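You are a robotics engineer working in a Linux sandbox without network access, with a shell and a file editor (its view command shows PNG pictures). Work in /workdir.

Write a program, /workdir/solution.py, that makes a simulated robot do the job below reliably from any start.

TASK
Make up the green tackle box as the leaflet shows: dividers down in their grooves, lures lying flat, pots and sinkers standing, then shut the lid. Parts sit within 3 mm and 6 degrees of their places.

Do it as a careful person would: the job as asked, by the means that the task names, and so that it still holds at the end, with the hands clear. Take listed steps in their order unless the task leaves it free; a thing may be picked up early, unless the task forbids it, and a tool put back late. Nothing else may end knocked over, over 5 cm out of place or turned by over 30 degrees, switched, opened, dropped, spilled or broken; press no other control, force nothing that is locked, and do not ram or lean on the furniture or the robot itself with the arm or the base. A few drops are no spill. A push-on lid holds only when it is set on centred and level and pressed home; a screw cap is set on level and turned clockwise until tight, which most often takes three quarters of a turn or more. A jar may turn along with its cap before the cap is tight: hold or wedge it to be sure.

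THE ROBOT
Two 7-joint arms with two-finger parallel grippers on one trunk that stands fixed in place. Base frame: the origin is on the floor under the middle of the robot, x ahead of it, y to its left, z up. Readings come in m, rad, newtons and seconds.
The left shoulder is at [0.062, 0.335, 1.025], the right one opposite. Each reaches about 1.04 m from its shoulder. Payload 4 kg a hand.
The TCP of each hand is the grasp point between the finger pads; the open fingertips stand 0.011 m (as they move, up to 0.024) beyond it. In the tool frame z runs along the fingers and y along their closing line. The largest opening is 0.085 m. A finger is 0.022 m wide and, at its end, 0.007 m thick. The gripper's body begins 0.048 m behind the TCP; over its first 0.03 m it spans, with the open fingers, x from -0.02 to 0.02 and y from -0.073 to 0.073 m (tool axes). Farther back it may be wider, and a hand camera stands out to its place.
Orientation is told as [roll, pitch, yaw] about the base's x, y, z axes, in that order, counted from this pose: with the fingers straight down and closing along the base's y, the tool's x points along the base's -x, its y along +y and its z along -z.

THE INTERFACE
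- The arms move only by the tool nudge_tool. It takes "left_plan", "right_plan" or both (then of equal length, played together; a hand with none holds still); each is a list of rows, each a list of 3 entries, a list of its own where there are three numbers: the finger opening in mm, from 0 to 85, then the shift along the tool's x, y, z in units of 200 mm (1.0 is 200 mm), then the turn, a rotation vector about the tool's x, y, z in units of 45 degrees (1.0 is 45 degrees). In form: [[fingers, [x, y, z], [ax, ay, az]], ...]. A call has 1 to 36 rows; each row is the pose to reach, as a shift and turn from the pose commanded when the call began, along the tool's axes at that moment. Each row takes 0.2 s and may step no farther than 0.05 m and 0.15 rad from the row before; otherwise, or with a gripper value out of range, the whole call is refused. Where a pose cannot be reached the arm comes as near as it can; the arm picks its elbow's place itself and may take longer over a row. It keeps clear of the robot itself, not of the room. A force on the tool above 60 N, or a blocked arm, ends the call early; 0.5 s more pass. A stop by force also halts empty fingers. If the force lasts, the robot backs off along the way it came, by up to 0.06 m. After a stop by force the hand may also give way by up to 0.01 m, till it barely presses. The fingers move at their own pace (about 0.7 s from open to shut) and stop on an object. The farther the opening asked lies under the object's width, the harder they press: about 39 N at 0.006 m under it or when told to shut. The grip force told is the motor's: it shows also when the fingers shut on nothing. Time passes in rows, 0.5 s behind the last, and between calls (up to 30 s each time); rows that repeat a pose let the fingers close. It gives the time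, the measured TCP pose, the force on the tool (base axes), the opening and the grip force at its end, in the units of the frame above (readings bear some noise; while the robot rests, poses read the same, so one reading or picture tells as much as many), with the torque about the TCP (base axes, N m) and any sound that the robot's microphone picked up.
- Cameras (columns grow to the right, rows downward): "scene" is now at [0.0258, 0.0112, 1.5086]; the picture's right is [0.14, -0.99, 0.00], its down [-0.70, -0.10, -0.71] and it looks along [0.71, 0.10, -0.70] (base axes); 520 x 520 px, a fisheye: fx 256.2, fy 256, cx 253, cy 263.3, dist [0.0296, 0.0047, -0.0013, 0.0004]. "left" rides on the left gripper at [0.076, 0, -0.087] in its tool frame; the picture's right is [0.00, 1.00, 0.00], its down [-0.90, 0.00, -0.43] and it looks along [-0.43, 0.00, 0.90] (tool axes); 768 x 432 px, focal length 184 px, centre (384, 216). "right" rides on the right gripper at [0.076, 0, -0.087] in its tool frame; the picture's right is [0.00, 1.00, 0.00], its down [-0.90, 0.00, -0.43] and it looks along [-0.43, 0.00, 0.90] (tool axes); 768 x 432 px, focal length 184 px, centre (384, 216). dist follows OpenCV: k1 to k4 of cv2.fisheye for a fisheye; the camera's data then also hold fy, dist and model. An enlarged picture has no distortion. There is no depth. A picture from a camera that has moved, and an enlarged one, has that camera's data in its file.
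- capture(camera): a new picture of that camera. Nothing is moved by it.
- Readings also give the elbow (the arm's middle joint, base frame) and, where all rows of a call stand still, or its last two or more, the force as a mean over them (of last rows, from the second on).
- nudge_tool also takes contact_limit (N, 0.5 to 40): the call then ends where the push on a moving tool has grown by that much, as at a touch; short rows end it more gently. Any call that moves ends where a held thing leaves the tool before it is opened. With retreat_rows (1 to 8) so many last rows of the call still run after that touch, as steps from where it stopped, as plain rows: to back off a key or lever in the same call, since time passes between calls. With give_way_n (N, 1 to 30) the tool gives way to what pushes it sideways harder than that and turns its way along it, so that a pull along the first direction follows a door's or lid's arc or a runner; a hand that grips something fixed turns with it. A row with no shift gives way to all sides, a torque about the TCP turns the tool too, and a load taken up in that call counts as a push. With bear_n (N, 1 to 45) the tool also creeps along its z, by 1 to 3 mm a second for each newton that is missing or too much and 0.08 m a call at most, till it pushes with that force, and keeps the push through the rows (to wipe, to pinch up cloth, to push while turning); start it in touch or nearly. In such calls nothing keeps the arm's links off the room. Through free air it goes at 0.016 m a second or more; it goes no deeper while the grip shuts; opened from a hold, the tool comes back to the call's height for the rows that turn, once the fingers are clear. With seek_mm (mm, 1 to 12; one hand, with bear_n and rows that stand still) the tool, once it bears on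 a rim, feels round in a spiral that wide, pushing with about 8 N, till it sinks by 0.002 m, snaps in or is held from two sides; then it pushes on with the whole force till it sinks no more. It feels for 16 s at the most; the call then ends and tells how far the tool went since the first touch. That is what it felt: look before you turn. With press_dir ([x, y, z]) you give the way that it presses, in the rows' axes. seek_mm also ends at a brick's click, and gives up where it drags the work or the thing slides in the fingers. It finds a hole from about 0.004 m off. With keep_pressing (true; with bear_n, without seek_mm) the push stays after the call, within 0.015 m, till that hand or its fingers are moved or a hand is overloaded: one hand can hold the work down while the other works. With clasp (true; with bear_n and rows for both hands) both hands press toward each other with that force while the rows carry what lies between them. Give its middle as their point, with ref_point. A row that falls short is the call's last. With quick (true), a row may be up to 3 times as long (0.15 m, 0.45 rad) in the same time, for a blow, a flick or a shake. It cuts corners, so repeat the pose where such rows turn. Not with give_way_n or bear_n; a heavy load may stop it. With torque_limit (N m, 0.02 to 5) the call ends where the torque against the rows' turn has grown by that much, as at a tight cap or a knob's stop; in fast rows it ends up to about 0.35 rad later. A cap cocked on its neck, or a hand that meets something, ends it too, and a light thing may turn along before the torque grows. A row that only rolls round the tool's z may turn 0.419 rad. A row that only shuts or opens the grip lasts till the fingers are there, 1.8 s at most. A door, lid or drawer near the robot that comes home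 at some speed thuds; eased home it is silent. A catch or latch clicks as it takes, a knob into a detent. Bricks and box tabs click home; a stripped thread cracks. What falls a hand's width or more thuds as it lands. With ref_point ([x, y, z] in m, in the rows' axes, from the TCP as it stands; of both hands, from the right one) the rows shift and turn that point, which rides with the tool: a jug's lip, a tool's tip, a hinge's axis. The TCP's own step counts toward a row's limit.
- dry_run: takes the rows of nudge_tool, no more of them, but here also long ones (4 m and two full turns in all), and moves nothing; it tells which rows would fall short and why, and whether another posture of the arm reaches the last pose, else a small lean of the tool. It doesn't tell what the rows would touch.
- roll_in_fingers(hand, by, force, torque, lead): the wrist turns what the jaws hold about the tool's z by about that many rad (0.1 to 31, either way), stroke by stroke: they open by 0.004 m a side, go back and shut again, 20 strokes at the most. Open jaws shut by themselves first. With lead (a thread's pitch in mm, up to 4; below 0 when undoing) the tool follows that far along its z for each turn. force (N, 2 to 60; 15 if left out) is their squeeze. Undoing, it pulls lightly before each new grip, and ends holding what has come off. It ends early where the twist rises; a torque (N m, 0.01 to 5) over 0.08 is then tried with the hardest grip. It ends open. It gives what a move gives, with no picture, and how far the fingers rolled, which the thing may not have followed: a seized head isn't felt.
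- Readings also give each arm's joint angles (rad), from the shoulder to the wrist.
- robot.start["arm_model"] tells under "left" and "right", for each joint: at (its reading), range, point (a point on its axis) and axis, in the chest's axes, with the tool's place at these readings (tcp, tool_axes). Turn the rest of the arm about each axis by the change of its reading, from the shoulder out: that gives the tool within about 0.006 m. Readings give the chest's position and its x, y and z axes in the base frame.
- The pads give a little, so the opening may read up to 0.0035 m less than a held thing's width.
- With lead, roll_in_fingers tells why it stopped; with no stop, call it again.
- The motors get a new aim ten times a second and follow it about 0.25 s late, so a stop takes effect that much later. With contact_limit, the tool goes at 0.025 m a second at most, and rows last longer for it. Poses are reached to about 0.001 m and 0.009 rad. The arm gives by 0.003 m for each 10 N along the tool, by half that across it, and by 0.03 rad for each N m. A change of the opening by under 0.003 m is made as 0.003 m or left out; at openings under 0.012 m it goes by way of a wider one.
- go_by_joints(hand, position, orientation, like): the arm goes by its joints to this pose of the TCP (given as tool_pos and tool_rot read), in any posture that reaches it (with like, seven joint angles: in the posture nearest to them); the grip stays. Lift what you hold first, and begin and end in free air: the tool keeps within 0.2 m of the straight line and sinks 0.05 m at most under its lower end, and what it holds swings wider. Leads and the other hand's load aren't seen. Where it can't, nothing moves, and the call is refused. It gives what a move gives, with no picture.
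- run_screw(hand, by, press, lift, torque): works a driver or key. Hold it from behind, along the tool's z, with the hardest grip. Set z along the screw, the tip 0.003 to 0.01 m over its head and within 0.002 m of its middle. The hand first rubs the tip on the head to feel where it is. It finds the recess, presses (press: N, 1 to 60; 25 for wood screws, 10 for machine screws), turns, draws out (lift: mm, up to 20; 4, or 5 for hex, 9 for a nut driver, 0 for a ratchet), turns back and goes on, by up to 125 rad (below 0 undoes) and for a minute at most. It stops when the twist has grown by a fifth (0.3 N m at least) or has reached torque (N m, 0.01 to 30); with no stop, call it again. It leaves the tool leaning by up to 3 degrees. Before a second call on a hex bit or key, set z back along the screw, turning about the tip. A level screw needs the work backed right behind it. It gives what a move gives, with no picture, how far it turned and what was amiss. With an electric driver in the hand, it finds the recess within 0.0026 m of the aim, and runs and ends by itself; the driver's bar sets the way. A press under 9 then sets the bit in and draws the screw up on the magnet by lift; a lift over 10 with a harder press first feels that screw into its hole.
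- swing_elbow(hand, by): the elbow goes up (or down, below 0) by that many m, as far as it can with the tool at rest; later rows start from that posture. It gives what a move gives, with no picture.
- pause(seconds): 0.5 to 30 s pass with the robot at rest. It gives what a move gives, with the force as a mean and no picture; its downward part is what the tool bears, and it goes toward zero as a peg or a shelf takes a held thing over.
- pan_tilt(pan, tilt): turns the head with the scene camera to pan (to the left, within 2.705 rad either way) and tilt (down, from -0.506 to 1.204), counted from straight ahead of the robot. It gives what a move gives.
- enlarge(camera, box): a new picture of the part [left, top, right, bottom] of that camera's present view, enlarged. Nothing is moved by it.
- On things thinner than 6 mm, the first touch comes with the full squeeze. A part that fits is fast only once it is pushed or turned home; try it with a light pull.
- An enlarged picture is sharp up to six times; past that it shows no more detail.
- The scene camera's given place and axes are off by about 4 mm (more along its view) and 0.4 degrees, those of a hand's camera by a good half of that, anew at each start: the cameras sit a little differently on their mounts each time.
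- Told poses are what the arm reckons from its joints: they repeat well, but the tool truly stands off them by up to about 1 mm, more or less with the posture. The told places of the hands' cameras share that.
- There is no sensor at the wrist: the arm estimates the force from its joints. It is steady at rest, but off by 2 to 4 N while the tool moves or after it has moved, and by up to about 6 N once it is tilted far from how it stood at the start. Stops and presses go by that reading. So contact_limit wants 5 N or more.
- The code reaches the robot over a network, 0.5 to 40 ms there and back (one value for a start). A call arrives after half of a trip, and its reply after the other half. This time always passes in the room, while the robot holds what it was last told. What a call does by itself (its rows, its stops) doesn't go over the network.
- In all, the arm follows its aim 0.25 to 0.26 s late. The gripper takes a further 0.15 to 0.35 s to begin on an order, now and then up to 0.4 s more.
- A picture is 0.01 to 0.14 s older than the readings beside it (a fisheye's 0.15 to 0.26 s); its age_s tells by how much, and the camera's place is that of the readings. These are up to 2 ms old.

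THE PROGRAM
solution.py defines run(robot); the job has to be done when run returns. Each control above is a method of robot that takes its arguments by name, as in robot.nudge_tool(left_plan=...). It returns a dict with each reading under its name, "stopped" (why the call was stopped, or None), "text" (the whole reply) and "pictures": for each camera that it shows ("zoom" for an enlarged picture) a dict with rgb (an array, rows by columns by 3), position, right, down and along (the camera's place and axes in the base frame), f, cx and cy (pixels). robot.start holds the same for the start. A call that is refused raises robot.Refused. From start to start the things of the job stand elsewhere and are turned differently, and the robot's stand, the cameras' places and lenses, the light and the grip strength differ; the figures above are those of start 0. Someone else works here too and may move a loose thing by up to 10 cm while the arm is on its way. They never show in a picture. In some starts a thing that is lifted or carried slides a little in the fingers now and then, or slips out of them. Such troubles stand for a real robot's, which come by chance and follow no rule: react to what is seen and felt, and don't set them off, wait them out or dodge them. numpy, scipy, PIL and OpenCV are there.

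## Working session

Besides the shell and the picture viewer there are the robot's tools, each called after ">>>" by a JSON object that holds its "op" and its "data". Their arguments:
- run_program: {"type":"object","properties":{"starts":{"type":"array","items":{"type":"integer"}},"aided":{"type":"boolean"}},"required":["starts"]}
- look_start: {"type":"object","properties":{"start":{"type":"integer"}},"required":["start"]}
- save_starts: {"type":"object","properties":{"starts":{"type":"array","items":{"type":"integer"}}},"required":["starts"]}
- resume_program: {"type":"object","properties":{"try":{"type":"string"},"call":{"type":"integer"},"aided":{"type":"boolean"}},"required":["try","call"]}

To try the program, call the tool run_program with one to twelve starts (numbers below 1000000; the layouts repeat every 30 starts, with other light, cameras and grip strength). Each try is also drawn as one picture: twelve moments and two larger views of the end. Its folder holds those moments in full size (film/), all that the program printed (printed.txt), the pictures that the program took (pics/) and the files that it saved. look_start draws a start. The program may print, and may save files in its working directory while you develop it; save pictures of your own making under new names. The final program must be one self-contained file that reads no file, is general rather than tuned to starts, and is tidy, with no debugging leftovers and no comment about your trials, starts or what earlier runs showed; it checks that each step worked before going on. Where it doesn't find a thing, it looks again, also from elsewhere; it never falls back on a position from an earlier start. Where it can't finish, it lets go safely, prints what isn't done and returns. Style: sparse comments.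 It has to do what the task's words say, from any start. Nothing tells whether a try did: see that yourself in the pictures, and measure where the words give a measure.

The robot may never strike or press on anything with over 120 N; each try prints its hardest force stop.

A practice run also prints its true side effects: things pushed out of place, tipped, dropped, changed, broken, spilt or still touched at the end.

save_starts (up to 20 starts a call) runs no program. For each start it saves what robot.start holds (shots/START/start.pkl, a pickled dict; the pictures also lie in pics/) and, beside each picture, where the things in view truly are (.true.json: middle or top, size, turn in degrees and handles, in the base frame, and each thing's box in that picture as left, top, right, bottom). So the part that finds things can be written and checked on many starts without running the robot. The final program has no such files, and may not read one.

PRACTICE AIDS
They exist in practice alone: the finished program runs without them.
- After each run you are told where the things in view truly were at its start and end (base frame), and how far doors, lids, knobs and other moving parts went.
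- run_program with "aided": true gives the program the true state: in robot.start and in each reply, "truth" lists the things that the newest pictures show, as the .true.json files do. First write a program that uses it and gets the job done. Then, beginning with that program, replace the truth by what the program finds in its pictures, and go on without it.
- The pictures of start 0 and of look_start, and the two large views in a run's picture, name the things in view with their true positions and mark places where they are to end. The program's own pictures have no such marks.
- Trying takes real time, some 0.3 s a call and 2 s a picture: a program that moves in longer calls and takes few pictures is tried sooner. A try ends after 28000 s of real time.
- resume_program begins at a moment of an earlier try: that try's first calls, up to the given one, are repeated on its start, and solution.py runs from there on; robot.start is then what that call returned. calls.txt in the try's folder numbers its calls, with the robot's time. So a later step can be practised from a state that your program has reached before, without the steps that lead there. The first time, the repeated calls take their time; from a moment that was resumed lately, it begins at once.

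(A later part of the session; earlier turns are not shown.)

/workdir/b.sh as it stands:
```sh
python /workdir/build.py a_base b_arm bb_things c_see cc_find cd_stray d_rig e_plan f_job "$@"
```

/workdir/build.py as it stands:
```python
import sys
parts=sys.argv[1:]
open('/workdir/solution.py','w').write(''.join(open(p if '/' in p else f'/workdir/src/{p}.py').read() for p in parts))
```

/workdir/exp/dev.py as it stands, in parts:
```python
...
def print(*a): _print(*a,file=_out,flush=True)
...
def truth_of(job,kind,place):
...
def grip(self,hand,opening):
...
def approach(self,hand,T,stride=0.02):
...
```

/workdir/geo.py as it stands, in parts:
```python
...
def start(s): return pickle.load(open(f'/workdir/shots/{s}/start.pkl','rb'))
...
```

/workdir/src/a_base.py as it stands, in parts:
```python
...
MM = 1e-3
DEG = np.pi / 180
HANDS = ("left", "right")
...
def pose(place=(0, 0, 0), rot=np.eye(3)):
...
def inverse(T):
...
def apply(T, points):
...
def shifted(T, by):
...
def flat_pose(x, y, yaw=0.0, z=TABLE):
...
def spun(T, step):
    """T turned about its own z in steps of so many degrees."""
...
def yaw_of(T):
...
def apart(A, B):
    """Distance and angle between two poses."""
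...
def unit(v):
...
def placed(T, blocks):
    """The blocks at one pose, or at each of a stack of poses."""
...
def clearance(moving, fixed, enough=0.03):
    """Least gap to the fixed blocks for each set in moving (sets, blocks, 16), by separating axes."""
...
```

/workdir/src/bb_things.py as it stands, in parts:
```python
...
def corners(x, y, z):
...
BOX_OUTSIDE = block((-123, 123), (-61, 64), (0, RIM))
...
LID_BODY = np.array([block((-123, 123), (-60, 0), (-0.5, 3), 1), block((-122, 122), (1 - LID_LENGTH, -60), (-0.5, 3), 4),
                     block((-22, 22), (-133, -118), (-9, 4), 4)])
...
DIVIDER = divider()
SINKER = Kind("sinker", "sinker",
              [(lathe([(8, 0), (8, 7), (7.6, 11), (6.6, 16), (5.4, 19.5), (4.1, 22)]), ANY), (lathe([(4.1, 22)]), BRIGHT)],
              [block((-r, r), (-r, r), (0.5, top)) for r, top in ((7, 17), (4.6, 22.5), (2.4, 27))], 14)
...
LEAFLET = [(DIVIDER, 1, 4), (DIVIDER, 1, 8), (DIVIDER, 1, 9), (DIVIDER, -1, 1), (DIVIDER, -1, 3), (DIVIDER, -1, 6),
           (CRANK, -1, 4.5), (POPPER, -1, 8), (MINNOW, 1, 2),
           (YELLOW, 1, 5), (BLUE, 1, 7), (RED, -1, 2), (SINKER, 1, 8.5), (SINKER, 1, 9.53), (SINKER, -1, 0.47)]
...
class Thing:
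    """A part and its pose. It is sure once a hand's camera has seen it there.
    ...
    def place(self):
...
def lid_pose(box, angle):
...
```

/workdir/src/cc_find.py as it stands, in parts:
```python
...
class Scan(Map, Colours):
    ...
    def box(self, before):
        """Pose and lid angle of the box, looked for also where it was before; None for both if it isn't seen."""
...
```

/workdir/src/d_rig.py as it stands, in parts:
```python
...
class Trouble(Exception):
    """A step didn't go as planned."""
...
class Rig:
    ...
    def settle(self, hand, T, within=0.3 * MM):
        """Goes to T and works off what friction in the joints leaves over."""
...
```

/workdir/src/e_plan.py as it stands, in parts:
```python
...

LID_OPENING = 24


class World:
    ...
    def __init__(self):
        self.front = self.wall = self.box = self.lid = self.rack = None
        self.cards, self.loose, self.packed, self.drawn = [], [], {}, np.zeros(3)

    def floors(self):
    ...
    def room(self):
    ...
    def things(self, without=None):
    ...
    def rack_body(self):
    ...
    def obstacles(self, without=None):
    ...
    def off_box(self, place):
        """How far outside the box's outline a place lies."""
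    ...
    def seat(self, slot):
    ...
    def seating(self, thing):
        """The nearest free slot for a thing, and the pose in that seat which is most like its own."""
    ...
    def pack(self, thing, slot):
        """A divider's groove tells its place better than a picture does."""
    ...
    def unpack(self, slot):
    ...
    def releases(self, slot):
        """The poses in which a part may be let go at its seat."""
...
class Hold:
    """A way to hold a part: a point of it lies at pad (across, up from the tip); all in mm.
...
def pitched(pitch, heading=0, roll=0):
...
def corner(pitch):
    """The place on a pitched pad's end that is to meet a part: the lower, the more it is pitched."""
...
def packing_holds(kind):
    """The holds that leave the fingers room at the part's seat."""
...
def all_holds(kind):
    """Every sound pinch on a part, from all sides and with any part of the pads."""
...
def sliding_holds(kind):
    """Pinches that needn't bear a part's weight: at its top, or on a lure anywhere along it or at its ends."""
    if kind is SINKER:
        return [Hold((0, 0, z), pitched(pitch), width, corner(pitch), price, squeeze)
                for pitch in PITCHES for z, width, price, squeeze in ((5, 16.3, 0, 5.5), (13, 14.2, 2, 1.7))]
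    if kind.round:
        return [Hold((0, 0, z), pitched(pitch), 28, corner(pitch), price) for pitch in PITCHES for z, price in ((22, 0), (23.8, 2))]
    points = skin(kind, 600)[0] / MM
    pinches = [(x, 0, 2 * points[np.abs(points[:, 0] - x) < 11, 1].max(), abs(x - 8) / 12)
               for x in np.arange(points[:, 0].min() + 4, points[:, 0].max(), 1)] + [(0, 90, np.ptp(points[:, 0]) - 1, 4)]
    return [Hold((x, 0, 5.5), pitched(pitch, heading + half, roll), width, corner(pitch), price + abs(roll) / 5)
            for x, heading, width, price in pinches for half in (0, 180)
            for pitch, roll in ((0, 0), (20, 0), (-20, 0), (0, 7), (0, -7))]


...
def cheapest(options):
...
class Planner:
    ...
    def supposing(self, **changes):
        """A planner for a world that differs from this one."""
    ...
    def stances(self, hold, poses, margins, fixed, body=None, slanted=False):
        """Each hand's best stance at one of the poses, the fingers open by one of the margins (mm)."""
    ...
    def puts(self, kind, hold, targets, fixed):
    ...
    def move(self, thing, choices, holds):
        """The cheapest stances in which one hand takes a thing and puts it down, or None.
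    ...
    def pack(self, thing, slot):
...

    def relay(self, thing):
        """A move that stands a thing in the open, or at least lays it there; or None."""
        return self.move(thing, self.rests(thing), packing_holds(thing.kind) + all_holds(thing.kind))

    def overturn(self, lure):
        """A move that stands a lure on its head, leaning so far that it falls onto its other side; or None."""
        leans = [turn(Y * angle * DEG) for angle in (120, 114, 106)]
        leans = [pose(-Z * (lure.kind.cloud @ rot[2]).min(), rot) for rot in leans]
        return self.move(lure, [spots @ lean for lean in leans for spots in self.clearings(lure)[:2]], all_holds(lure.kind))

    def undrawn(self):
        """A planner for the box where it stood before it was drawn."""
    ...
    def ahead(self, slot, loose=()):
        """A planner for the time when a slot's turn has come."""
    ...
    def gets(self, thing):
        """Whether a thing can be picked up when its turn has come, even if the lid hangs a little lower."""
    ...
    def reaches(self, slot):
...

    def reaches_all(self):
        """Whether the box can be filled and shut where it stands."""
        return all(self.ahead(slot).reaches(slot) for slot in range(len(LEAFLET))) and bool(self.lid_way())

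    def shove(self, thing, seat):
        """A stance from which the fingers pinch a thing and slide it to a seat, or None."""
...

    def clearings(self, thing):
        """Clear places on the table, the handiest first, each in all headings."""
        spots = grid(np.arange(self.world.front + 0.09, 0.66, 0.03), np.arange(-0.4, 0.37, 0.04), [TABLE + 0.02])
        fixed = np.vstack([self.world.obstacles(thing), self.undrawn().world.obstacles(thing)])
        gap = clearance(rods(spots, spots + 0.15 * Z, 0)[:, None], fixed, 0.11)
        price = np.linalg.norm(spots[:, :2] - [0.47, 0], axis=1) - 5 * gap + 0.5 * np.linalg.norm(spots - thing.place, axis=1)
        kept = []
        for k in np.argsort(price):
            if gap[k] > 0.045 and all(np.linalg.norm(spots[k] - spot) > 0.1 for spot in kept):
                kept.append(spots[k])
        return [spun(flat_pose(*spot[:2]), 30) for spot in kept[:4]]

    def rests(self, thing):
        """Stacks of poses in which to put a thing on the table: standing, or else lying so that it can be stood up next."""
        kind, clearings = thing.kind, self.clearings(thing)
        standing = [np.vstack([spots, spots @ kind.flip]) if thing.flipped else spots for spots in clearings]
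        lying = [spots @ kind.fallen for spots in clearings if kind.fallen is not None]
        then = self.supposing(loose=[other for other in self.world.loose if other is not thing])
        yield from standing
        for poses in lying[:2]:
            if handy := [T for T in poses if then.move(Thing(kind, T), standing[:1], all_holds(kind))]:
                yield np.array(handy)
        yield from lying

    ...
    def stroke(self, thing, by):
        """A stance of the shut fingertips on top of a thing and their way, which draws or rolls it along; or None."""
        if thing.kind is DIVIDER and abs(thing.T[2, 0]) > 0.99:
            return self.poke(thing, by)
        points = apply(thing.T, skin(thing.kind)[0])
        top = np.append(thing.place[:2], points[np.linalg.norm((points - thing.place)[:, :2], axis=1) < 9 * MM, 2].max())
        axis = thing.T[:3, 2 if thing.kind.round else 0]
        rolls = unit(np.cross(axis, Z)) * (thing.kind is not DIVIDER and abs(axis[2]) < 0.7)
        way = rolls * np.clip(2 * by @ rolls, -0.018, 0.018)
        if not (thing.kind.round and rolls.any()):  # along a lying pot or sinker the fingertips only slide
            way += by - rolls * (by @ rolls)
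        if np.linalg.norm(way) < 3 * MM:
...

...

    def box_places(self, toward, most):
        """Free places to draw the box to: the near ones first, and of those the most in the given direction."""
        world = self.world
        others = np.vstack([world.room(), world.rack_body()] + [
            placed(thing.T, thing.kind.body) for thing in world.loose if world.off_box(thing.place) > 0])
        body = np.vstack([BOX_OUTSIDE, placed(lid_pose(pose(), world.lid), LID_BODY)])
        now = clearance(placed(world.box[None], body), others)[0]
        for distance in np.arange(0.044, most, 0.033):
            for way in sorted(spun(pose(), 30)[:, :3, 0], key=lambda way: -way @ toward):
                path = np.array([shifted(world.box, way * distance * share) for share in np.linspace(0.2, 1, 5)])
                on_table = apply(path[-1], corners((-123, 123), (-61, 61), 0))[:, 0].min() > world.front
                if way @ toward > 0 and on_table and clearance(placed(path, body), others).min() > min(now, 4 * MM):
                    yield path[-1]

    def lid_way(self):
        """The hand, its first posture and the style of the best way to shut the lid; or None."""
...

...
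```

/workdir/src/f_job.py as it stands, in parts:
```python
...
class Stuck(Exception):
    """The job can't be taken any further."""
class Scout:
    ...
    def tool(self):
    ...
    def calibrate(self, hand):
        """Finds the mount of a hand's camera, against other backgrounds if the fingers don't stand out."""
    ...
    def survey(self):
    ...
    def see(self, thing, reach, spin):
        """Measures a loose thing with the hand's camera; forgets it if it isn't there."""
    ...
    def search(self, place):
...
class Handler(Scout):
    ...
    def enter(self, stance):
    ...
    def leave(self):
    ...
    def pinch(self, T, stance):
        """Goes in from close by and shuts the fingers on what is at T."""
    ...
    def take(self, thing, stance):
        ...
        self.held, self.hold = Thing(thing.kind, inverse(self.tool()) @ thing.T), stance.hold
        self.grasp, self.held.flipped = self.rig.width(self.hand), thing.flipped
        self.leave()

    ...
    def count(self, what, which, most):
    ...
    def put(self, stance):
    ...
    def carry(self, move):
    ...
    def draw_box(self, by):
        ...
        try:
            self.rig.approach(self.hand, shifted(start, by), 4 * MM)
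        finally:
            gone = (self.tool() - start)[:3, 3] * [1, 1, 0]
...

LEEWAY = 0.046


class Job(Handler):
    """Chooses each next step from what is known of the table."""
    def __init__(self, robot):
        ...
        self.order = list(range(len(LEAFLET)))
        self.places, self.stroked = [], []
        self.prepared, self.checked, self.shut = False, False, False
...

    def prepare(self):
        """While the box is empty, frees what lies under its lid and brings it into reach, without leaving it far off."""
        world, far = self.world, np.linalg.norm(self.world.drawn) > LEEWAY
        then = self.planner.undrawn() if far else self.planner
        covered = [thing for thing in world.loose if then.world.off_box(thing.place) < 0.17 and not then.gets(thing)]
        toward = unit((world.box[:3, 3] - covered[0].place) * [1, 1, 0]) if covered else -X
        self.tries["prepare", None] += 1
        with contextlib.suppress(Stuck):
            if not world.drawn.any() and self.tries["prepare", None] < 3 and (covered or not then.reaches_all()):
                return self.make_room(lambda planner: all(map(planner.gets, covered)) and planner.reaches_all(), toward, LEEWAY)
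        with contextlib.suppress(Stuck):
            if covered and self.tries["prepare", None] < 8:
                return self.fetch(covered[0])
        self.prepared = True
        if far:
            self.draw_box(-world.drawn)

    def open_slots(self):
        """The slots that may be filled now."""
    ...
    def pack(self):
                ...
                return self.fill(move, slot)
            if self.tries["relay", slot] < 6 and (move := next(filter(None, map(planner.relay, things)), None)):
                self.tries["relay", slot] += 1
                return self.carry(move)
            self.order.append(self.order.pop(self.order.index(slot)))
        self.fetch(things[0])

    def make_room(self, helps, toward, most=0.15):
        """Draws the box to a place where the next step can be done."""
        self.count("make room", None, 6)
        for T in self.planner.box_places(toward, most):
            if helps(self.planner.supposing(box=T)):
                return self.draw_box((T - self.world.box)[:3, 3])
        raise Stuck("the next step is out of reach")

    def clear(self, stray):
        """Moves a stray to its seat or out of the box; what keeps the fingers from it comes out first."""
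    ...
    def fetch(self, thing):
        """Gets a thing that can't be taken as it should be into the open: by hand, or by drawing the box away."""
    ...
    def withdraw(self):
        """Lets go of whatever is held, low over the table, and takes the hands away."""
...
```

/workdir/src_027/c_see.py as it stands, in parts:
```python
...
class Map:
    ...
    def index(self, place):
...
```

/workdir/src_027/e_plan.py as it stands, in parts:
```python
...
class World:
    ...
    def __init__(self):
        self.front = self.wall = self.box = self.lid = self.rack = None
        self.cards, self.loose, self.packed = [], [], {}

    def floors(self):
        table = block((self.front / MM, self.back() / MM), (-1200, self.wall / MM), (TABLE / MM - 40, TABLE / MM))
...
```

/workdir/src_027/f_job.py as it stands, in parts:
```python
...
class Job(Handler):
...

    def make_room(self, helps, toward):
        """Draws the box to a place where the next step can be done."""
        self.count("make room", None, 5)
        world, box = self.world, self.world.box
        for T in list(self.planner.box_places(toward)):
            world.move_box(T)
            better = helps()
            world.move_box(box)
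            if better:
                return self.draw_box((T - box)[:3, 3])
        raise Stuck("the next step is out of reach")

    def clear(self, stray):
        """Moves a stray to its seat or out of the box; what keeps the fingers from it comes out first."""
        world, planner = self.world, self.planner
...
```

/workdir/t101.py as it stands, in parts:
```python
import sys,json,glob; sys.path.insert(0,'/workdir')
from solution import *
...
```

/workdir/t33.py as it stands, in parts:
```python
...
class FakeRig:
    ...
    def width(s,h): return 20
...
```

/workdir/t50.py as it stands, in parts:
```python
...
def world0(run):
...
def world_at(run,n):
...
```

```bash
cd /workdir && cat > /tmp/e.py <<'E'
import sys; sys.path.insert(0,'/workdir'); from ed import sub
sub('src/e_plan.py',
('''        return [Hold((0, 0, z), pitched(pitch), 28, corner(pitch), price) for pitch in PITCHES for z, price in ((22, 0), (23.8, 2))]
''','''        off_centre = [Hold((side * x, 0, 23.6), pitched(side * pitch), 2 * np.sqrt(14 ** 2 - x ** 2), (-11 * side, 0), x)
                      for x in (5, 8) for pitch in (12, 25) for side in (1, -1)]
        return off_centre + [Hold((0, 0, z), pitched(pitch), 28, corner(pitch), price)
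                             for pitch in PITCHES for z, price in ((22, 0), (23.8, 2))]
'''),
('''    def relay(self, thing):
        """A move that stands a thing in the open, or at least lays it there; or None."""
        return self.move(thing, self.rests(thing), packing_holds(thing.kind) + all_holds(thing.kind))
''','''    def relay(self, thing, slot=None):
        """A move that stands a thing in the open, or at least lays it there; or None."""
        choices = itertools.chain(() if slot is None else self.stations(thing, slot), self.rests(thing))
        return self.move(thing, choices, packing_holds(thing.kind) + all_holds(thing.kind))
'''),
('''        return [spun(flat_pose(*spot[:2]), 30) for spot in kept[:4]]
''','''        return [spun(flat_pose(*spot[:2]), 30) for spot in kept[:most]]

    def without(self, *things):
        return self.supposing(loose=[other for other in self.world.loose if other not in things])

    def stations(self, thing, slot):
        """Stacks of poses on the table from which a thing can go straight to a slot."""
        for poses in self.clearings(thing, 12):
            if handy := [T for T in poses[:1 if thing.kind.round else None] if self.without(thing).pack(Thing(thing.kind, T), slot)]:
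                yield poses if thing.kind.round else np.array(handy)
'''),
('def clearings(self, thing):','def clearings(self, thing, most=4):'),
('''        then = self.supposing(loose=[other for other in self.world.loose if other is not thing])
        yield from standing
''','''        yield from standing
'''),
('if then.move(Thing(kind, T), standing[:1], all_holds(kind))]:','if self.without(thing).move(Thing(kind, T), standing[:1], all_holds(kind))]:'),
('self.clearings(lure)[:2]','self.clearings(lure, 2)'),
('''        if not (thing.kind.round and rolls.any()):  # along a lying pot or sinker the fingertips only slide
''','''        if not thing.kind.round:  # on a pot or sinker that doesn't roll, the fingertips only slide
'''),
('''        """Free places to draw the box to: the near ones first, and of those the most in the given direction."""
        world = self.world
        others = np.vstack([world.room(), world.rack_body()] + [
            placed(thing.T, thing.kind.body) for thing in world.loose if world.off_box(thing.place) > 0])
        body = np.vstack([BOX_OUTSIDE, placed(lid_pose(pose(), world.lid), LID_BODY)])
        now = clearance(placed(world.box[None], body), others)[0]
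        for distance in np.arange(0.044, most, 0.033):
            for way in sorted(spun(pose(), 30)[:, :3, 0], key=lambda way: -way @ toward):
                path = np.array([shifted(world.box, way * distance * share) for share in np.linspace(0.2, 1, 5)])
                on_table = apply(path[-1], corners((-123, 123), (-61, 61), 0))[:, 0].min() > world.front
                if way @ toward > 0 and on_table and clearance(placed(path, body), others).min() > min(now, 4 * MM):
                    yield path[-1]
''','''        """Places to draw the box to, each with the things in the way; first those that are free, near and in the given direction."""
        world, found = self.world, []
        body = np.vstack([BOX_OUTSIDE, placed(lid_pose(pose(), world.lid), LID_BODY)])

        def meets(path, blocks):
            gaps = clearance(placed(path, body), blocks)
            return gaps[1:].min() <= min(gaps[0], 4 * MM)

        for distance, way in itertools.product(np.arange(0.044, most, 0.033), spun(pose(), 30)[:, :3, 0]):
            path = np.array([shifted(world.box, way * distance * share) for share in np.linspace(0, 1, 6)])
            on_table = apply(path[-1], corners((-123, 123), (-61, 61), 0))[:, 0].min() > world.front
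            if way @ toward > 0 and on_table and not meets(path, np.vstack([world.room(), world.rack_body()])):
                in_way = [thing for thing in world.loose
                          if world.off_box(thing.place) > 0 and meets(path, placed(thing.T, thing.kind.body))]
                found.append((len(in_way) + distance - 0.01 * way @ toward, path[-1], in_way))
        return [place[1:] for place in sorted(found, key=lambda place: place[0])]
'''))
sub('src/f_job.py',
('''        """Draws the box to a place where the next step can be done."""
        self.count("make room", None, 6)
        for T in self.planner.box_places(toward, most):
            if helps(self.planner.supposing(box=T)):
                return self.draw_box((T - self.world.box)[:3, 3])
''','''        """Draws the box to a place where the next step can be done; what is in the way goes first."""
        self.count("make room", None, 14)
        for T, in_way in self.planner.box_places(toward, most):
            by = (T - self.world.box)[:3, 3]
            if helps(self.planner.without(*in_way).supposing(box=T)):
                if not in_way:
                    return self.draw_box(by)
                if all(moves := [self.planner.supposing(drawn=-by).relay(thing) for thing in in_way]):
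                    return self.carry(moves[0])
'''),
('''            self.rig.approach(self.hand, shifted(start, by), 4 * MM)
''','''            for share in np.linspace(0, 1, 2 + int(np.linalg.norm(by) / 0.04))[1:]:
                self.rig.approach(self.hand, shifted(start, share * by), 1.3 * MM)  # any faster, and the parts creep
'''),
('''        self.grasp, self.held.flipped = self.rig.width(self.hand), thing.flipped
''','''        self.held.T[1, 3] = inverse(stance.hold.tool)[1, 3]  # the fingers have centred it
        self.grasp, self.held.flipped = self.rig.width(self.hand), thing.flipped
'''),
('''            if self.tries["relay", slot] < 6 and (move := next(filter(None, map(planner.relay, things)), None)):
                self.tries["relay", slot] += 1
                return self.carry(move)
            self.order.append(self.order.pop(self.order.index(slot)))
        self.fetch(things[0])
''','''            if self.tries["relay", slot] < 6 and (move := next(filter(None, (planner.relay(thing, slot) for thing in things)), None)):
                self.tries["relay", slot] += 1
                return self.carry(move)
            self.order.append(self.order.pop(self.order.index(slot)))
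        if self.tries["relay", slot] < 6:
            return self.fetch(things[0])
        self.tries["relay", slot] = 0
        self.make_room(lambda planner: list(itertools.islice(planner.stations(things[0], slot), 1)), -X)
'''),
('self.tries["prepare", None] < 3 and','self.tries["prepare", None] < 5 and'),
('self.tries["prepare", None] < 8:','self.tries["prepare", None] < 12:'),
)
E
python /tmp/e.py && sed -n 1,200p src/bb_things.py | grep -n "class Thing" -A45; cat t33.py | head -40
```

```text
106:class Thing:
107-    """A part and its pose. It is sure once a hand's camera has seen it there.
108-
109-    A lure may be rolled off its flat (None until that is known), or flipped: not showing its upper side.
110-    """
111-
112-    def __init__(self, kind, T, quality=0.0, sure=False):
113-        self.kind, self.T, self.quality, self.sure = kind, T, quality, sure
114-        self.rolled, self.flipped = None, False
115-
116-    @property
117-    def place(self):
118-        return apply(self.T, self.kind.middle)
119-
120-    @property
121-    def tilt(self):
122-        return np.arccos(np.clip(self.T[2, 2], -1, 1))
123-
124-    @property
125-    def upright(self):
126-        return self.tilt < 2 * DEG
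127-
128-    @property
129-    def fit(self):
130-        """Whether it can go into its seat the way up it is."""
131-        return self.upright and not self.flipped
132-
133-    def around(self, margin):
134-        """The corners of a box that holds it with a margin."""
135-        return apply(self.T, grid(*zip(self.kind.cloud.min(0) - margin, self.kind.cloud.max(0) + margin)))
136-
137-
138-def lid_pose(box, angle):
139-    return box @ pose(HINGE, turn(-X * angle))
from t0 import *
class FakeRig:
    def __init__(s):
        st=pickle.load(open('shots/0/start.pkl','rb')); s.chains={h:Chain(st,h) for h in HANDS}; s.q={h:PARKED.copy() for h in HANDS}
    def joints(s,h): return s.q[h]
    def width(s,h): return 20
def surveyed(run):
    L=[e for e in load(run) if 'pic' in e and e['cam']=='scene'][1:7]
    S=Scout.__new__(Scout); S.world=World(); S.doubts=[]; S.take_stock(Scan([View(e['pic']) for e in L])); return S.world
if __name__=='__main__':
    w=surveyed('027_start24'); rig=FakeRig(); P=Planner(rig,w)
    print(w.front,w.wall,w.box[:2,3],yaw_of(w.box)/DEG,[(c[:2,3].round(2),round(yaw_of(c)/DEG)) for c in w.cards])
    for s in range(3): w.packed[s]=inverse(w.box)@w.seat(s)
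    th=min(w.loose,key=lambda t:np.linalg.norm(t.place-[0.399,0.258,0.761]))
    for s in (3,4,5):
        m=P.pack(th,s); print(s,w.seat(s)[:2,3],m and (m.price,m.pick.hand,m.pick.q.round(2),m.put.q.round(2)))
    m=P.pack(th,3); ch=rig.chains['right']
    for q in (PARKED,m.pick.q):
        T,l=ch.links(q); b=np.concatenate([l,placed(T,gripper(20))],1); print(T[0,:3,3].round(2),clearance(b,w.blocks()),clearance(b,P.other_arm('right'),0.2))
    print(rig.chains['left'].links(PARKED)[0][0,:3,3])
    for s in np.linspace(0,1,11):
        T,l=ch.links(PARKED+s*(m.pick.q-PARKED)); b=np.concatenate([l,placed(T,gripper(20))],1); print(T[0,:3,3].round(2),clearance(b,w.blocks()),clearance(b,P.other_arm('right'),0.2))
```

```bash
cd /workdir && sh b.sh && cat t0.py | head -20; cat > t112.py <<'E'
from t50 import *
import time
w=world0('064_start211'); P=Planner(FakeRig(),w)
cov=[t for t in w.loose if w.off_box(t.place)<0.17 and not P.gets(t)]
print([(t.kind.name,t.place.round(3)) for t in cov])
t0=time.time()
for T,inw in P.box_places(unit(w.box[:3,3]-cov[0].place),0.15):
    by=(T-w.box)[:3,3]
    ok=P.without(*inw).supposing(box=T).relay(cov[0])
    print(by.round(3),[t.kind.name for t in inw],bool(ok),round(time.time()-t0,1))
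    if ok:
        for t in inw:
            m=P.supposing(drawn=-by).relay(t); print('  ',t.kind.name,m and (m.put.hand,m.put.T[:3,3].round(3)))
        break
# layout 19
w,_=world_at('064_start229',480); P=Planner(FakeRig(),w); w.drawn=np.array([.022,-.038,0])
for s in range(6): w.packed[s]=inverse(w.box)@w.seat(s)
w.loose=[t for t in w.loose if t.kind is not DIVIDER]
for slot in (6,7,8):
    th=[t for t in w.loose if t.kind is LEAFLET[slot][0]][0]; t0=time.time()
    print(th.kind.name,th.place.round(2),bool(P.pack(th,slot)),[h for hold in packing_holds(th.kind) for h in P.puts(th.kind,hold,w.releases(slot),w.obstacles())])
    m=P.relay(th,slot); print(m and (m.put.hand,m.put.T[:3,3].round(2)),time.time()-t0)
    print([(p[0,:2,3].round(2),len(p)) for p in P.stations(th,slot)],time.time()-t0)
w,_=world_at('064_start211',700); P=Planner(FakeRig(),w)
print(sorted(w.packed),[(t.kind.name) for t in w.loose])
w,_=world_at('064_start211',636); P=Planner(FakeRig(),w)
pot=w.unpack(9); pot.T=shifted(w.seat(9),w.box[:3,:3]@[2.4*MM,7*MM,0]); t0=time.time()
s=P.shove(pot,w.seating(pot)[1]); print(s and (s.hand,s.price,s.hold.width,s.opening),time.time()-t0)
E
python t112.py
```

```text
import sys,glob,os,time
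for p in sorted(glob.glob('/workdir/src/[a-z]*.py')): exec(compile(open(p).read(),p,'exec'))
from dat import *
import geo
def draw(view,items,blockers=(),im=None,k=1):
    im=cv2.resize(view.rgb,None,fx=k,fy=k,interpolation=cv2.INTER_CUBIC) if im is None else im
    for T,shape in items:
        P,N,_=outline(T,shape,view,blockers)
        for u in (view.project(P)+0.5)*k-0.5: cv2.circle(im,(int(u[0]*16),int(u[1]*16)),14,(255,0,255),-1,cv2.LINE_AA,4)
    return im
def crop(view,im,P,k=1,pad=20):
    u=view.project(np.array(P).reshape(-1,3))*k; a=np.maximum(u.min(0)-pad,0).astype(int); b=(u.max(0)+pad).astype(int)
    return im[a[1]:b[1],a[0]:b[0]]
def tbox(truth):
    t=[t for t in truth if 'tackle' in t['name']][0]; return flat_pose(*t['centre'][:2],t['yaw']*DEG)
def diff(T,T0):
    D=inverse(T0)@T; return np.r_[D[:3,3]/MM,Rotation.from_matrix(D[:3,:3]).as_rotvec()/DEG].round(2)
np.set_printoptions(suppress=True,linewidth=200)
def toolpose(read,h): return pose(read[h+'_tool_pos'],Rotation.from_euler('xyz',read[h+'_tool_rot']).as_matrix()@DOWN)
def rectify(view,T,us,vs,k=10,step=2):
[('red bead pot', array([0.691, 0.076, 0.753]))]
[-0.038  0.022  0.   ] [] False 24.5
[-0.044  0.     0.   ] ['green minnow'] False 53.4
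[-0.038 -0.022  0.   ] ['green minnow'] False 76.6
[-0.022  0.038  0.   ] ['white popper'] False 84.8
[-0.022 -0.038  0.   ] ['sinker'] False 94.2
[0.    0.044 0.   ] ['white popper'] False 103.3
[-0.067  0.038  0.   ] ['green minnow'] True 116.5
   green minnow ('left', array([ 0.476, -0.16 ,  0.74 ]))
orange crank [0.7  0.22 0.75] False ['right', 'right']
('right', array([ 0.61, -0.4 ,  0.74])) 11.689812898635864
[(array([ 0.61, -0.4 ]), 12), (array([ 0.49, -0.4 ]), 12)] 25.696069717407227
white popper [ 0.82 -0.04  0.75] False []
('right', array([0.64, 0.36, 0.74])) 24.875147104263306
[] 41.84207606315613
green minnow [ 0.49 -0.01  0.75] True ['left', 'right', 'left', 'right', 'left', 'right', 'left', 'right', 'left', 'right', 'left', 'right', 'left', 'right', 'left', 'right', 'left', 'right', 'left', 'right']
('left', array([0.64, 0.36, 0.74])) 6.057003021240234
[(array([0.64, 0.36]), 12), (array([ 0.49, -0.2 ]), 12), (array([0.61, 0.2 ]), 12), (array([ 0.61, -0.4 ]), 12), (array([ 0.49, -0.4 ]), 12)] 31.43899416923523
[] ['blue swivel pot', 'divider', 'divider', 'divider', 'divider', 'divider', 'divider', 'orange crank', 'red bead pot', 'sinker', 'sinker', 'sinker', 'white popper', 'yellow shot pot']
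('left', np.float64(8.843863112673139), np.float64(22.978250586152114), np.float64(26.478250586152114)) 0.2697598934173584
```

```bash
cd /workdir && cat > /tmp/e.py <<'E'
import sys; sys.path.insert(0,'/workdir'); from ed import sub
sub('src/e_plan.py',
('''    def reaches_all(self):
        """Whether the box can be filled and shut where it stands."""
        return all(self.ahead(slot).reaches(slot) for slot in range(len(LEAFLET))) and bool(self.lid_way())
''','''    def shortfall(self):
        """How many steps of filling and shutting the box are out of reach, or nearly so."""
        far = self.supposing(box=shifted(self.world.box, 0.015 * X))
        return sum(not far.ahead(slot).reaches(slot) for slot in range(len(LEAFLET))) + (not far.lid_way())

    def berth(self):
        """The handiest place for the box near this one, and the things that are in its way there."""
        places = [(self.world.box, [])] + (self.box_places(-X, LEEWAY) if self.shortfall() else [])
        return min(places, key=lambda place: self.supposing(box=place[0]).shortfall())
'''),
('LID_OPENING = 24\n','LID_OPENING = 24\nLEEWAY = 0.046  # how far the box may end from where it stood\n'),
('''        self.cards, self.loose, self.packed, self.drawn = [], [], {}, np.zeros(3)
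''','''        self.cards, self.loose, self.packed = [], [], {}
        self.drawn, self.reserved = np.zeros(3), []  # how far the box has been drawn, and where it is yet to go
'''),
('''        fixed = np.vstack([self.world.obstacles(thing), self.undrawn().world.obstacles(thing)])
''','''        boxes = [self.world.box, self.undrawn().world.box, *self.world.reserved]
        fixed = np.vstack([self.supposing(box=T).world.obstacles(thing) for T in boxes])
'''))
s=open('src/f_job.py').read()
a=s.index('    def prepare(self):'); b=s.index('    def open_slots')
s=s[:a]+'''    def prepare(self):
        """While the box is empty, chooses its place, gets the parts out from under it and its lid, and draws it there."""
        world, home = self.world, self.planner.undrawn()
        berth, in_way = home.berth()
        then, world.reserved = self.planner.supposing(box=berth), [berth]
        in_way += [thing for thing in world.loose if then.world.off_box(thing.place) < 0.17 and not then.gets(thing)]
        self.tries["prepare", None] += 1
        with contextlib.suppress(Stuck):
            if in_way and self.tries["prepare", None] < 12:
                return self.fetch(in_way[0])
        with contextlib.suppress(Stuck):
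            for T in (home.world.box, berth)[:2 * (self.tries["prepare", None] < 16)]:
                if apart(T, world.box)[0] > 0.015:
                    self.draw_box((T - world.box)[:3, 3])
        self.prepared, world.reserved = True, []

'''+s[b:]
open('src/f_job.py','w').write(s)
sub('src/f_job.py',('''LEEWAY = 0.046


class Job''','class Job'),
('''self.planner.supposing(drawn=-by).relay(thing) for thing in in_way]):''','''self.planner.supposing(reserved=self.world.reserved + [T]).relay(thing) for thing in in_way]):'''),
('''            by = (T - self.world.box)[:3, 3]
            if helps''','''            if helps'''),
('return self.draw_box(by)','return self.draw_box((T - self.world.box)[:3, 3])'))
E
python /tmp/e.py && cat > t113.py <<'E'
from t50 import *
import time,re
from multiprocessing import Pool
runs={}
for f in sorted(glob.glob('runs/0[4-6]*/log.pkl')):
    n=int(re.search(r'start(\d+)',f)[1])
    if n>100 and 'prepare' in open(f[:-3]+'txt').read()[:3000] or n%30 not in runs and n>100 and '] take divider' in open(f[:-3]+'txt').read()[:1500]: runs[n%30]=f[5:-8]
def one(k):
    try: w=world0(runs[k])
    except Exception as e: return k,str(e)
    P=Planner(FakeRig(),w); t0=time.time()
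    s=P.shortfall(); T,inw=P.berth(); Q=P.supposing(box=T)
    cov=[t.kind.name for t in w.loose if Q.world.off_box(t.place)<0.17 and not Q.gets(t)]
    return k,runs[k],w.box[:2,3].round(2),round(yaw_of(w.box)/DEG),s,(T-w.box)[:2,3].round(3),Q.shortfall(),[t.kind.name for t in inw],cov,round(time.time()-t0)
with Pool(4) as p:
    for r in p.imap(one,sorted(runs)): print(*r,flush=True)
E
nproc; timeout 570 python t113.py
```

```text
2
0 049_start150 [0.65 0.12] -129 0 [0. 0.] 0 [] [] 15
1 064_start211 [0.58 0.08] -86 0 [0. 0.] 0 [] ['red bead pot'] 35
2 064_start242 [0.67 0.04] 32 1 [-0.044  0.   ] 0 [] [] 31
3 059_start213 [ 0.48 -0.05] -130 0 [0. 0.] 0 [] [] 23
4 059_start214 [0.39 0.01] -71 0 [0. 0.] 0 [] [] 21
5 059_start215 [0.5  0.01] -7 0 [0. 0.] 0 [] [] 10
6 064_start246 [ 0.44 -0.06] -174 0 [0. 0.] 0 [] ['sinker'] 54
7 059_start217 [ 0.62 -0.06] -106 0 [0. 0.] 0 [] [] 16
8 059_start218 [0.48 0.07] 5 0 [0. 0.] 0 [] [] 11
9 059_start219 [0.57 0.03] -90 0 [0. 0.] 0 [] [] 14
10 059_start220 [0.43 0.08] -49 0 [0. 0.] 0 [] [] 10
11 064_start221 [0.6  0.07] 128 0 [0. 0.] 0 [] [] 11
12 064_start222 [0.54 0.03] 180 0 [0. 0.] 0 [] [] 9
13 064_start223 [0.51 0.04] -24 0 [0. 0.] 0 [] [] 9
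14 048_start134 [0.55 0.08] -88 0 [0. 0.] 0 [] ['yellow shot pot'] 24
15 048_start135 [ 0.36 -0.03] -178 0 [0. 0.] 0 [] [] 9
16 048_start136 [ 0.56 -0.01] 146 0 [0. 0.] 0 [] [] 11
17 048_start137 [0.55 0.07] -171 0 [0. 0.] 0 [] [] 6
18 048_start138 [ 0.51 -0.05] -94 0 [0. 0.] 0 [] [] 26
19 064_start229 [ 0.63 -0.02] 76 0 [0. 0.] 0 [] ['divider'] 20
20 048_start140 [ 0.54 -0.04] 155 0 [0. 0.] 0 [] [] 30
21 048_start141 [0.51 0.06] 177 0 [0. 0.] 0 [] [] 7
22 048_start142 [0.57 0.07] 76 0 [0. 0.] 0 [] [] 12
23 048_start143 [0.46 0.02] -76 0 [0. 0.] 0 [] [] 12
24 064_start234 [0.46 0.07] -14 0 [0. 0.] 0 [] ['divider', 'divider', 'divider'] 10
25 064_start235 [0.36 0.11] -16 0 [0. 0.] 0 [] ['divider', 'divider', 'divider'] 11
26 049_start146 [ 0.65 -0.09] 167 0 [0. 0.] 0 [] [] 13
27 064_start237 [0.54 0.08] 90 0 [0. 0.] 0 [] ['blue swivel pot'] 23
28 049_start148 [ 0.58 -0.04] 115 0 [0. 0.] 0 [] [] 11
29 059_start209 [0.63 0.04] 97 0 [0. 0.] 0 [] [] 9
```

```bash
cd /workdir && cat > /tmp/e.py <<'E'
import sys; sys.path.insert(0,'/workdir'); from ed import sub
sub('src/e_plan.py',
('''    def berth(self):
        """The handiest place for the box near this one, and the things that are in its way there."""
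        places = [(self.world.box, [])] + (self.box_places(-X, LEEWAY) if self.shortfall() else [])
        return min(places, key=lambda place: self.supposing(box=place[0]).shortfall())
''','''    def hindered(self, box):
        """The things that keep the box from going to a place, and those that it would keep the hands from there."""
        then, in_way = self.supposing(box=box), self.in_way(box)
        return in_way + [thing for thing in self.world.loose
                         if thing not in in_way and then.world.off_box(thing.place) < 0.17 and not then.gets(thing)]

    def berth(self):
        """The shift to the handiest place for the box near this one."""
        best, least = None, np.inf
        for box in [self.world.box] + self.box_places(-X, LEEWAY):
            bother = len(self.in_way(box))
            if bother < least and (bother := 3 * self.supposing(box=box).shortfall()) < least:
                best, least = min((best, least), (box, bother + len(self.hindered(box))), key=lambda option: option[1])
        return (best - self.world.box)[:3, 3]
'''))
s=open('src/e_plan.py').read()
a=s.index('    def box_places(self'); b=s.index('    def lid_way')
s=s[:a]+'''    def sweeps(self, box, blocks):
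        """Whether the box with its lid would meet any of the blocks on its way to a place."""
        body = np.vstack([BOX_OUTSIDE, placed(lid_pose(pose(), self.world.lid), LID_BODY)])
        gaps = clearance(placed(np.linspace(self.world.box, box, 6), body), blocks)
        return gaps[1:].min() < min(gaps[0] - 0.1 * MM, 4 * MM)

    def in_way(self, box):
        return [thing for thing in self.world.loose
                if self.world.off_box(thing.place) > 0 and self.sweeps(box, placed(thing.T, thing.kind.body))]

    def box_places(self, toward, most):
        """Places to draw the box to; first those that are free, near and in the given direction."""
        world, found = self.world, []
        for distance, way in itertools.product(np.arange(0.044, most, 0.033), spun(pose(), 30)[:, :3, 0]):
            box = shifted(world.box, distance * way)
            on_table = apply(box, corners((-123, 123), (-61, 61), 0))[:, 0].min() > world.front
            if on_table and not self.sweeps(box, np.vstack([world.room(), world.rack_body()])):
                found.append((0.06 * len(self.in_way(box)) + distance - 0.1 * way @ toward, box))
        return [box for _, box in sorted(found, key=lambda f: f[0])]

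'''+s[b:]
open('src/e_plan.py','w').write(s)
s=open('src/f_job.py').read()
a=s.index('    def prepare(self):'); b=s.index('    def open_slots')
s=s[:a]+'''    def prepare(self):
        """While the box is empty, chooses its place, gets the parts out from under it and its lid, and draws it there."""
        world, home = self.world, self.planner.undrawn()
        self.berth = home.berth() if self.berth is None else self.berth
        world.reserved = [shifted(home.world.box, self.berth)]
        with contextlib.suppress(Stuck):
            for thing in home.hindered(world.reserved[0]):
                self.count("free the parts", None, 12)
                return self.fetch(thing)
        with contextlib.suppress(Stuck):
            self.count("place the box", None, 4)
            for box in (home.world.box, world.reserved[0]):
                if apart(box, world.box)[0] > 0.015:
                    self.draw_box((box - world.box)[:3, 3])
        self.prepared, world.reserved = True, []

'''+s[b:]
a=s.index('    def make_room(self'); b=s.index('    def clear(self')
s=s[:a]+'''    def make_room(self, helps, toward):
        """Draws the box to a place where the next step can be done; what is in the way goes first."""
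        world, planner = self.world, self.planner
        self.count("make room", None, 14)
        for box in planner.box_places(toward, 0.15):
            in_way = planner.in_way(box)
            if helps(planner.without(*in_way).supposing(box=box)):
                if not in_way:
                    return self.draw_box((box - world.box)[:3, 3])
                if all(moves := [planner.supposing(reserved=world.reserved + [box]).relay(thing) for thing in in_way]):
                    return self.carry(moves[0])
        raise Stuck("the next step is out of reach")

'''+s[b:]
open('src/f_job.py','w').write(s)
sub('src/f_job.py',('self.places, self.stroked = [], []','self.places, self.stroked, self.berth = [], [], None'))
E
python /tmp/e.py && python - <<'E'
s=open('/workdir/t113.py').read()
a=s.index('    s=P.short'); b=s.index('with Pool')
s=s[:a]+'''    by=P.berth(); T=shifted(w.box,by)
    return k,runs[k],w.box[:2,3].round(2),round(yaw_of(w.box)/DEG),by.round(3),P.supposing(box=T).shortfall(),[t.kind.name for t in P.hindered(T)],round(time.time()-t0)
with Pool(2) as p:
    for r in p.imap(one,[1,2,6,14,19,24,25,27]): print(*r,flush=True)
'''
open('/workdir/t113.py','w').write(s)
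E
OMP_NUM_THREADS=1 timeout 570 python t113.py
```

```text
1 064_start211 [0.58 0.08] -86 [0. 0. 0.] 0 ['red bead pot'] 37
2 064_start242 [0.67 0.04] 32 [-0.044  0.     0.   ] 0 [] 14
6 064_start246 [ 0.44 -0.06] -174 [-0.038  0.022  0.   ] 0 [] 28
14 048_start134 [0.55 0.08] -88 [0. 0. 0.] 0 ['yellow shot pot'] 96
19 064_start229 [ 0.63 -0.02] 76 [-0.044  0.     0.   ] 0 [] 29
24 064_start234 [0.46 0.07] -14 [ 0.022 -0.038  0.   ] 0 [] 12
25 064_start235 [0.36 0.11] -16 [ 0.022 -0.038  0.   ] 0 [] 26
27 064_start237 [0.54 0.08] 90 [ 0.    -0.044  0.   ] 0 [] 40
```

```bash
cd /workdir && cat > /tmp/e.py <<'E'
import sys; sys.path.insert(0,'/workdir'); from ed import sub
sub('src/e_plan.py',
('''            bother = len(self.in_way(box))
            if bother < least and (bother := 3 * self.supposing(box=box).shortfall()) < least:
                best, least = min((best, least), (box, bother + len(self.hindered(box))), key=lambda option: option[1])
''','''            if len(self.in_way(box)) < least:
                bother = 3 * self.supposing(box=box).shortfall() + len(self.hindered(box))
                if bother < least:
                    best, least = box, bother
'''))
E
python /tmp/e.py; cat > exp/x.py <<'E'
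def main(robot):
    job=Job(robot); rig=job.rig; w=job.world
    for h in HANDS: job.calibrate(h)
    job.survey()
    hold=packing_holds(SINKER)[0]
    V={'A':[20.3],'B':[17.3,20.3],'C':[14.8,20.3],'D':[15.3,18.3,21.3],'E':[18.3,21.3]}
    n=0
    for th in [t for t in w.loose if t.kind is SINKER]:
      st=cheapest(job.planner.stances(hold,spun(th.T,15),(17,),w.obstacles(th)).values())
      if not st: continue
      th.T=st.T; h=st.hand
      try:
        job.enter(st); job.see(th,22*MM,5*DEG)
        while n<75:
            rig.approach(h,shifted(th.T@hold.tool,0.02*Z)); job.see(th,3*MM,3*DEG)
            job.pinch(th.T,st); held=inverse(job.tool())@th.T; held[1,3]=inverse(hold.tool)[1,3]
            goal=shifted(job.tool(),0.0143*Z); rig.approach(h,shifted(goal,0.004*Z),0.008); rig.approach(h,goal); rig.settle(h,goal,.5*MM)
            if rig.width(h)<14: raise Trouble('slip')
            at=job.tool(); exp=(at@held)[:3,3]; key='ABCDE'[n%5]; n+=1; ws=[]
            for o in V[key]: ws.append(round(rig.grip(h,o),1))
            rig.grip(h,st.opening); rig.approach(h,shifted(at,0.006*Z)); job.see(th,7*MM,3*DEG)
            d=(th.T[:3,3]-exp)/MM; ty=at[:3,1]; tx=np.cross(ty,Z)
            print('REL',key,round(d@tx,2),round(d@ty,2),ws,truth_of(job,SINKER,th.place)['tilt'])
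        break
      except Trouble as e:
        print('trouble',e); rig.grip(h,40); job.leave()
    job.withdraw()
E
sh b.sh exp/dev.py exp/x.py
```

```text
(no output)
```

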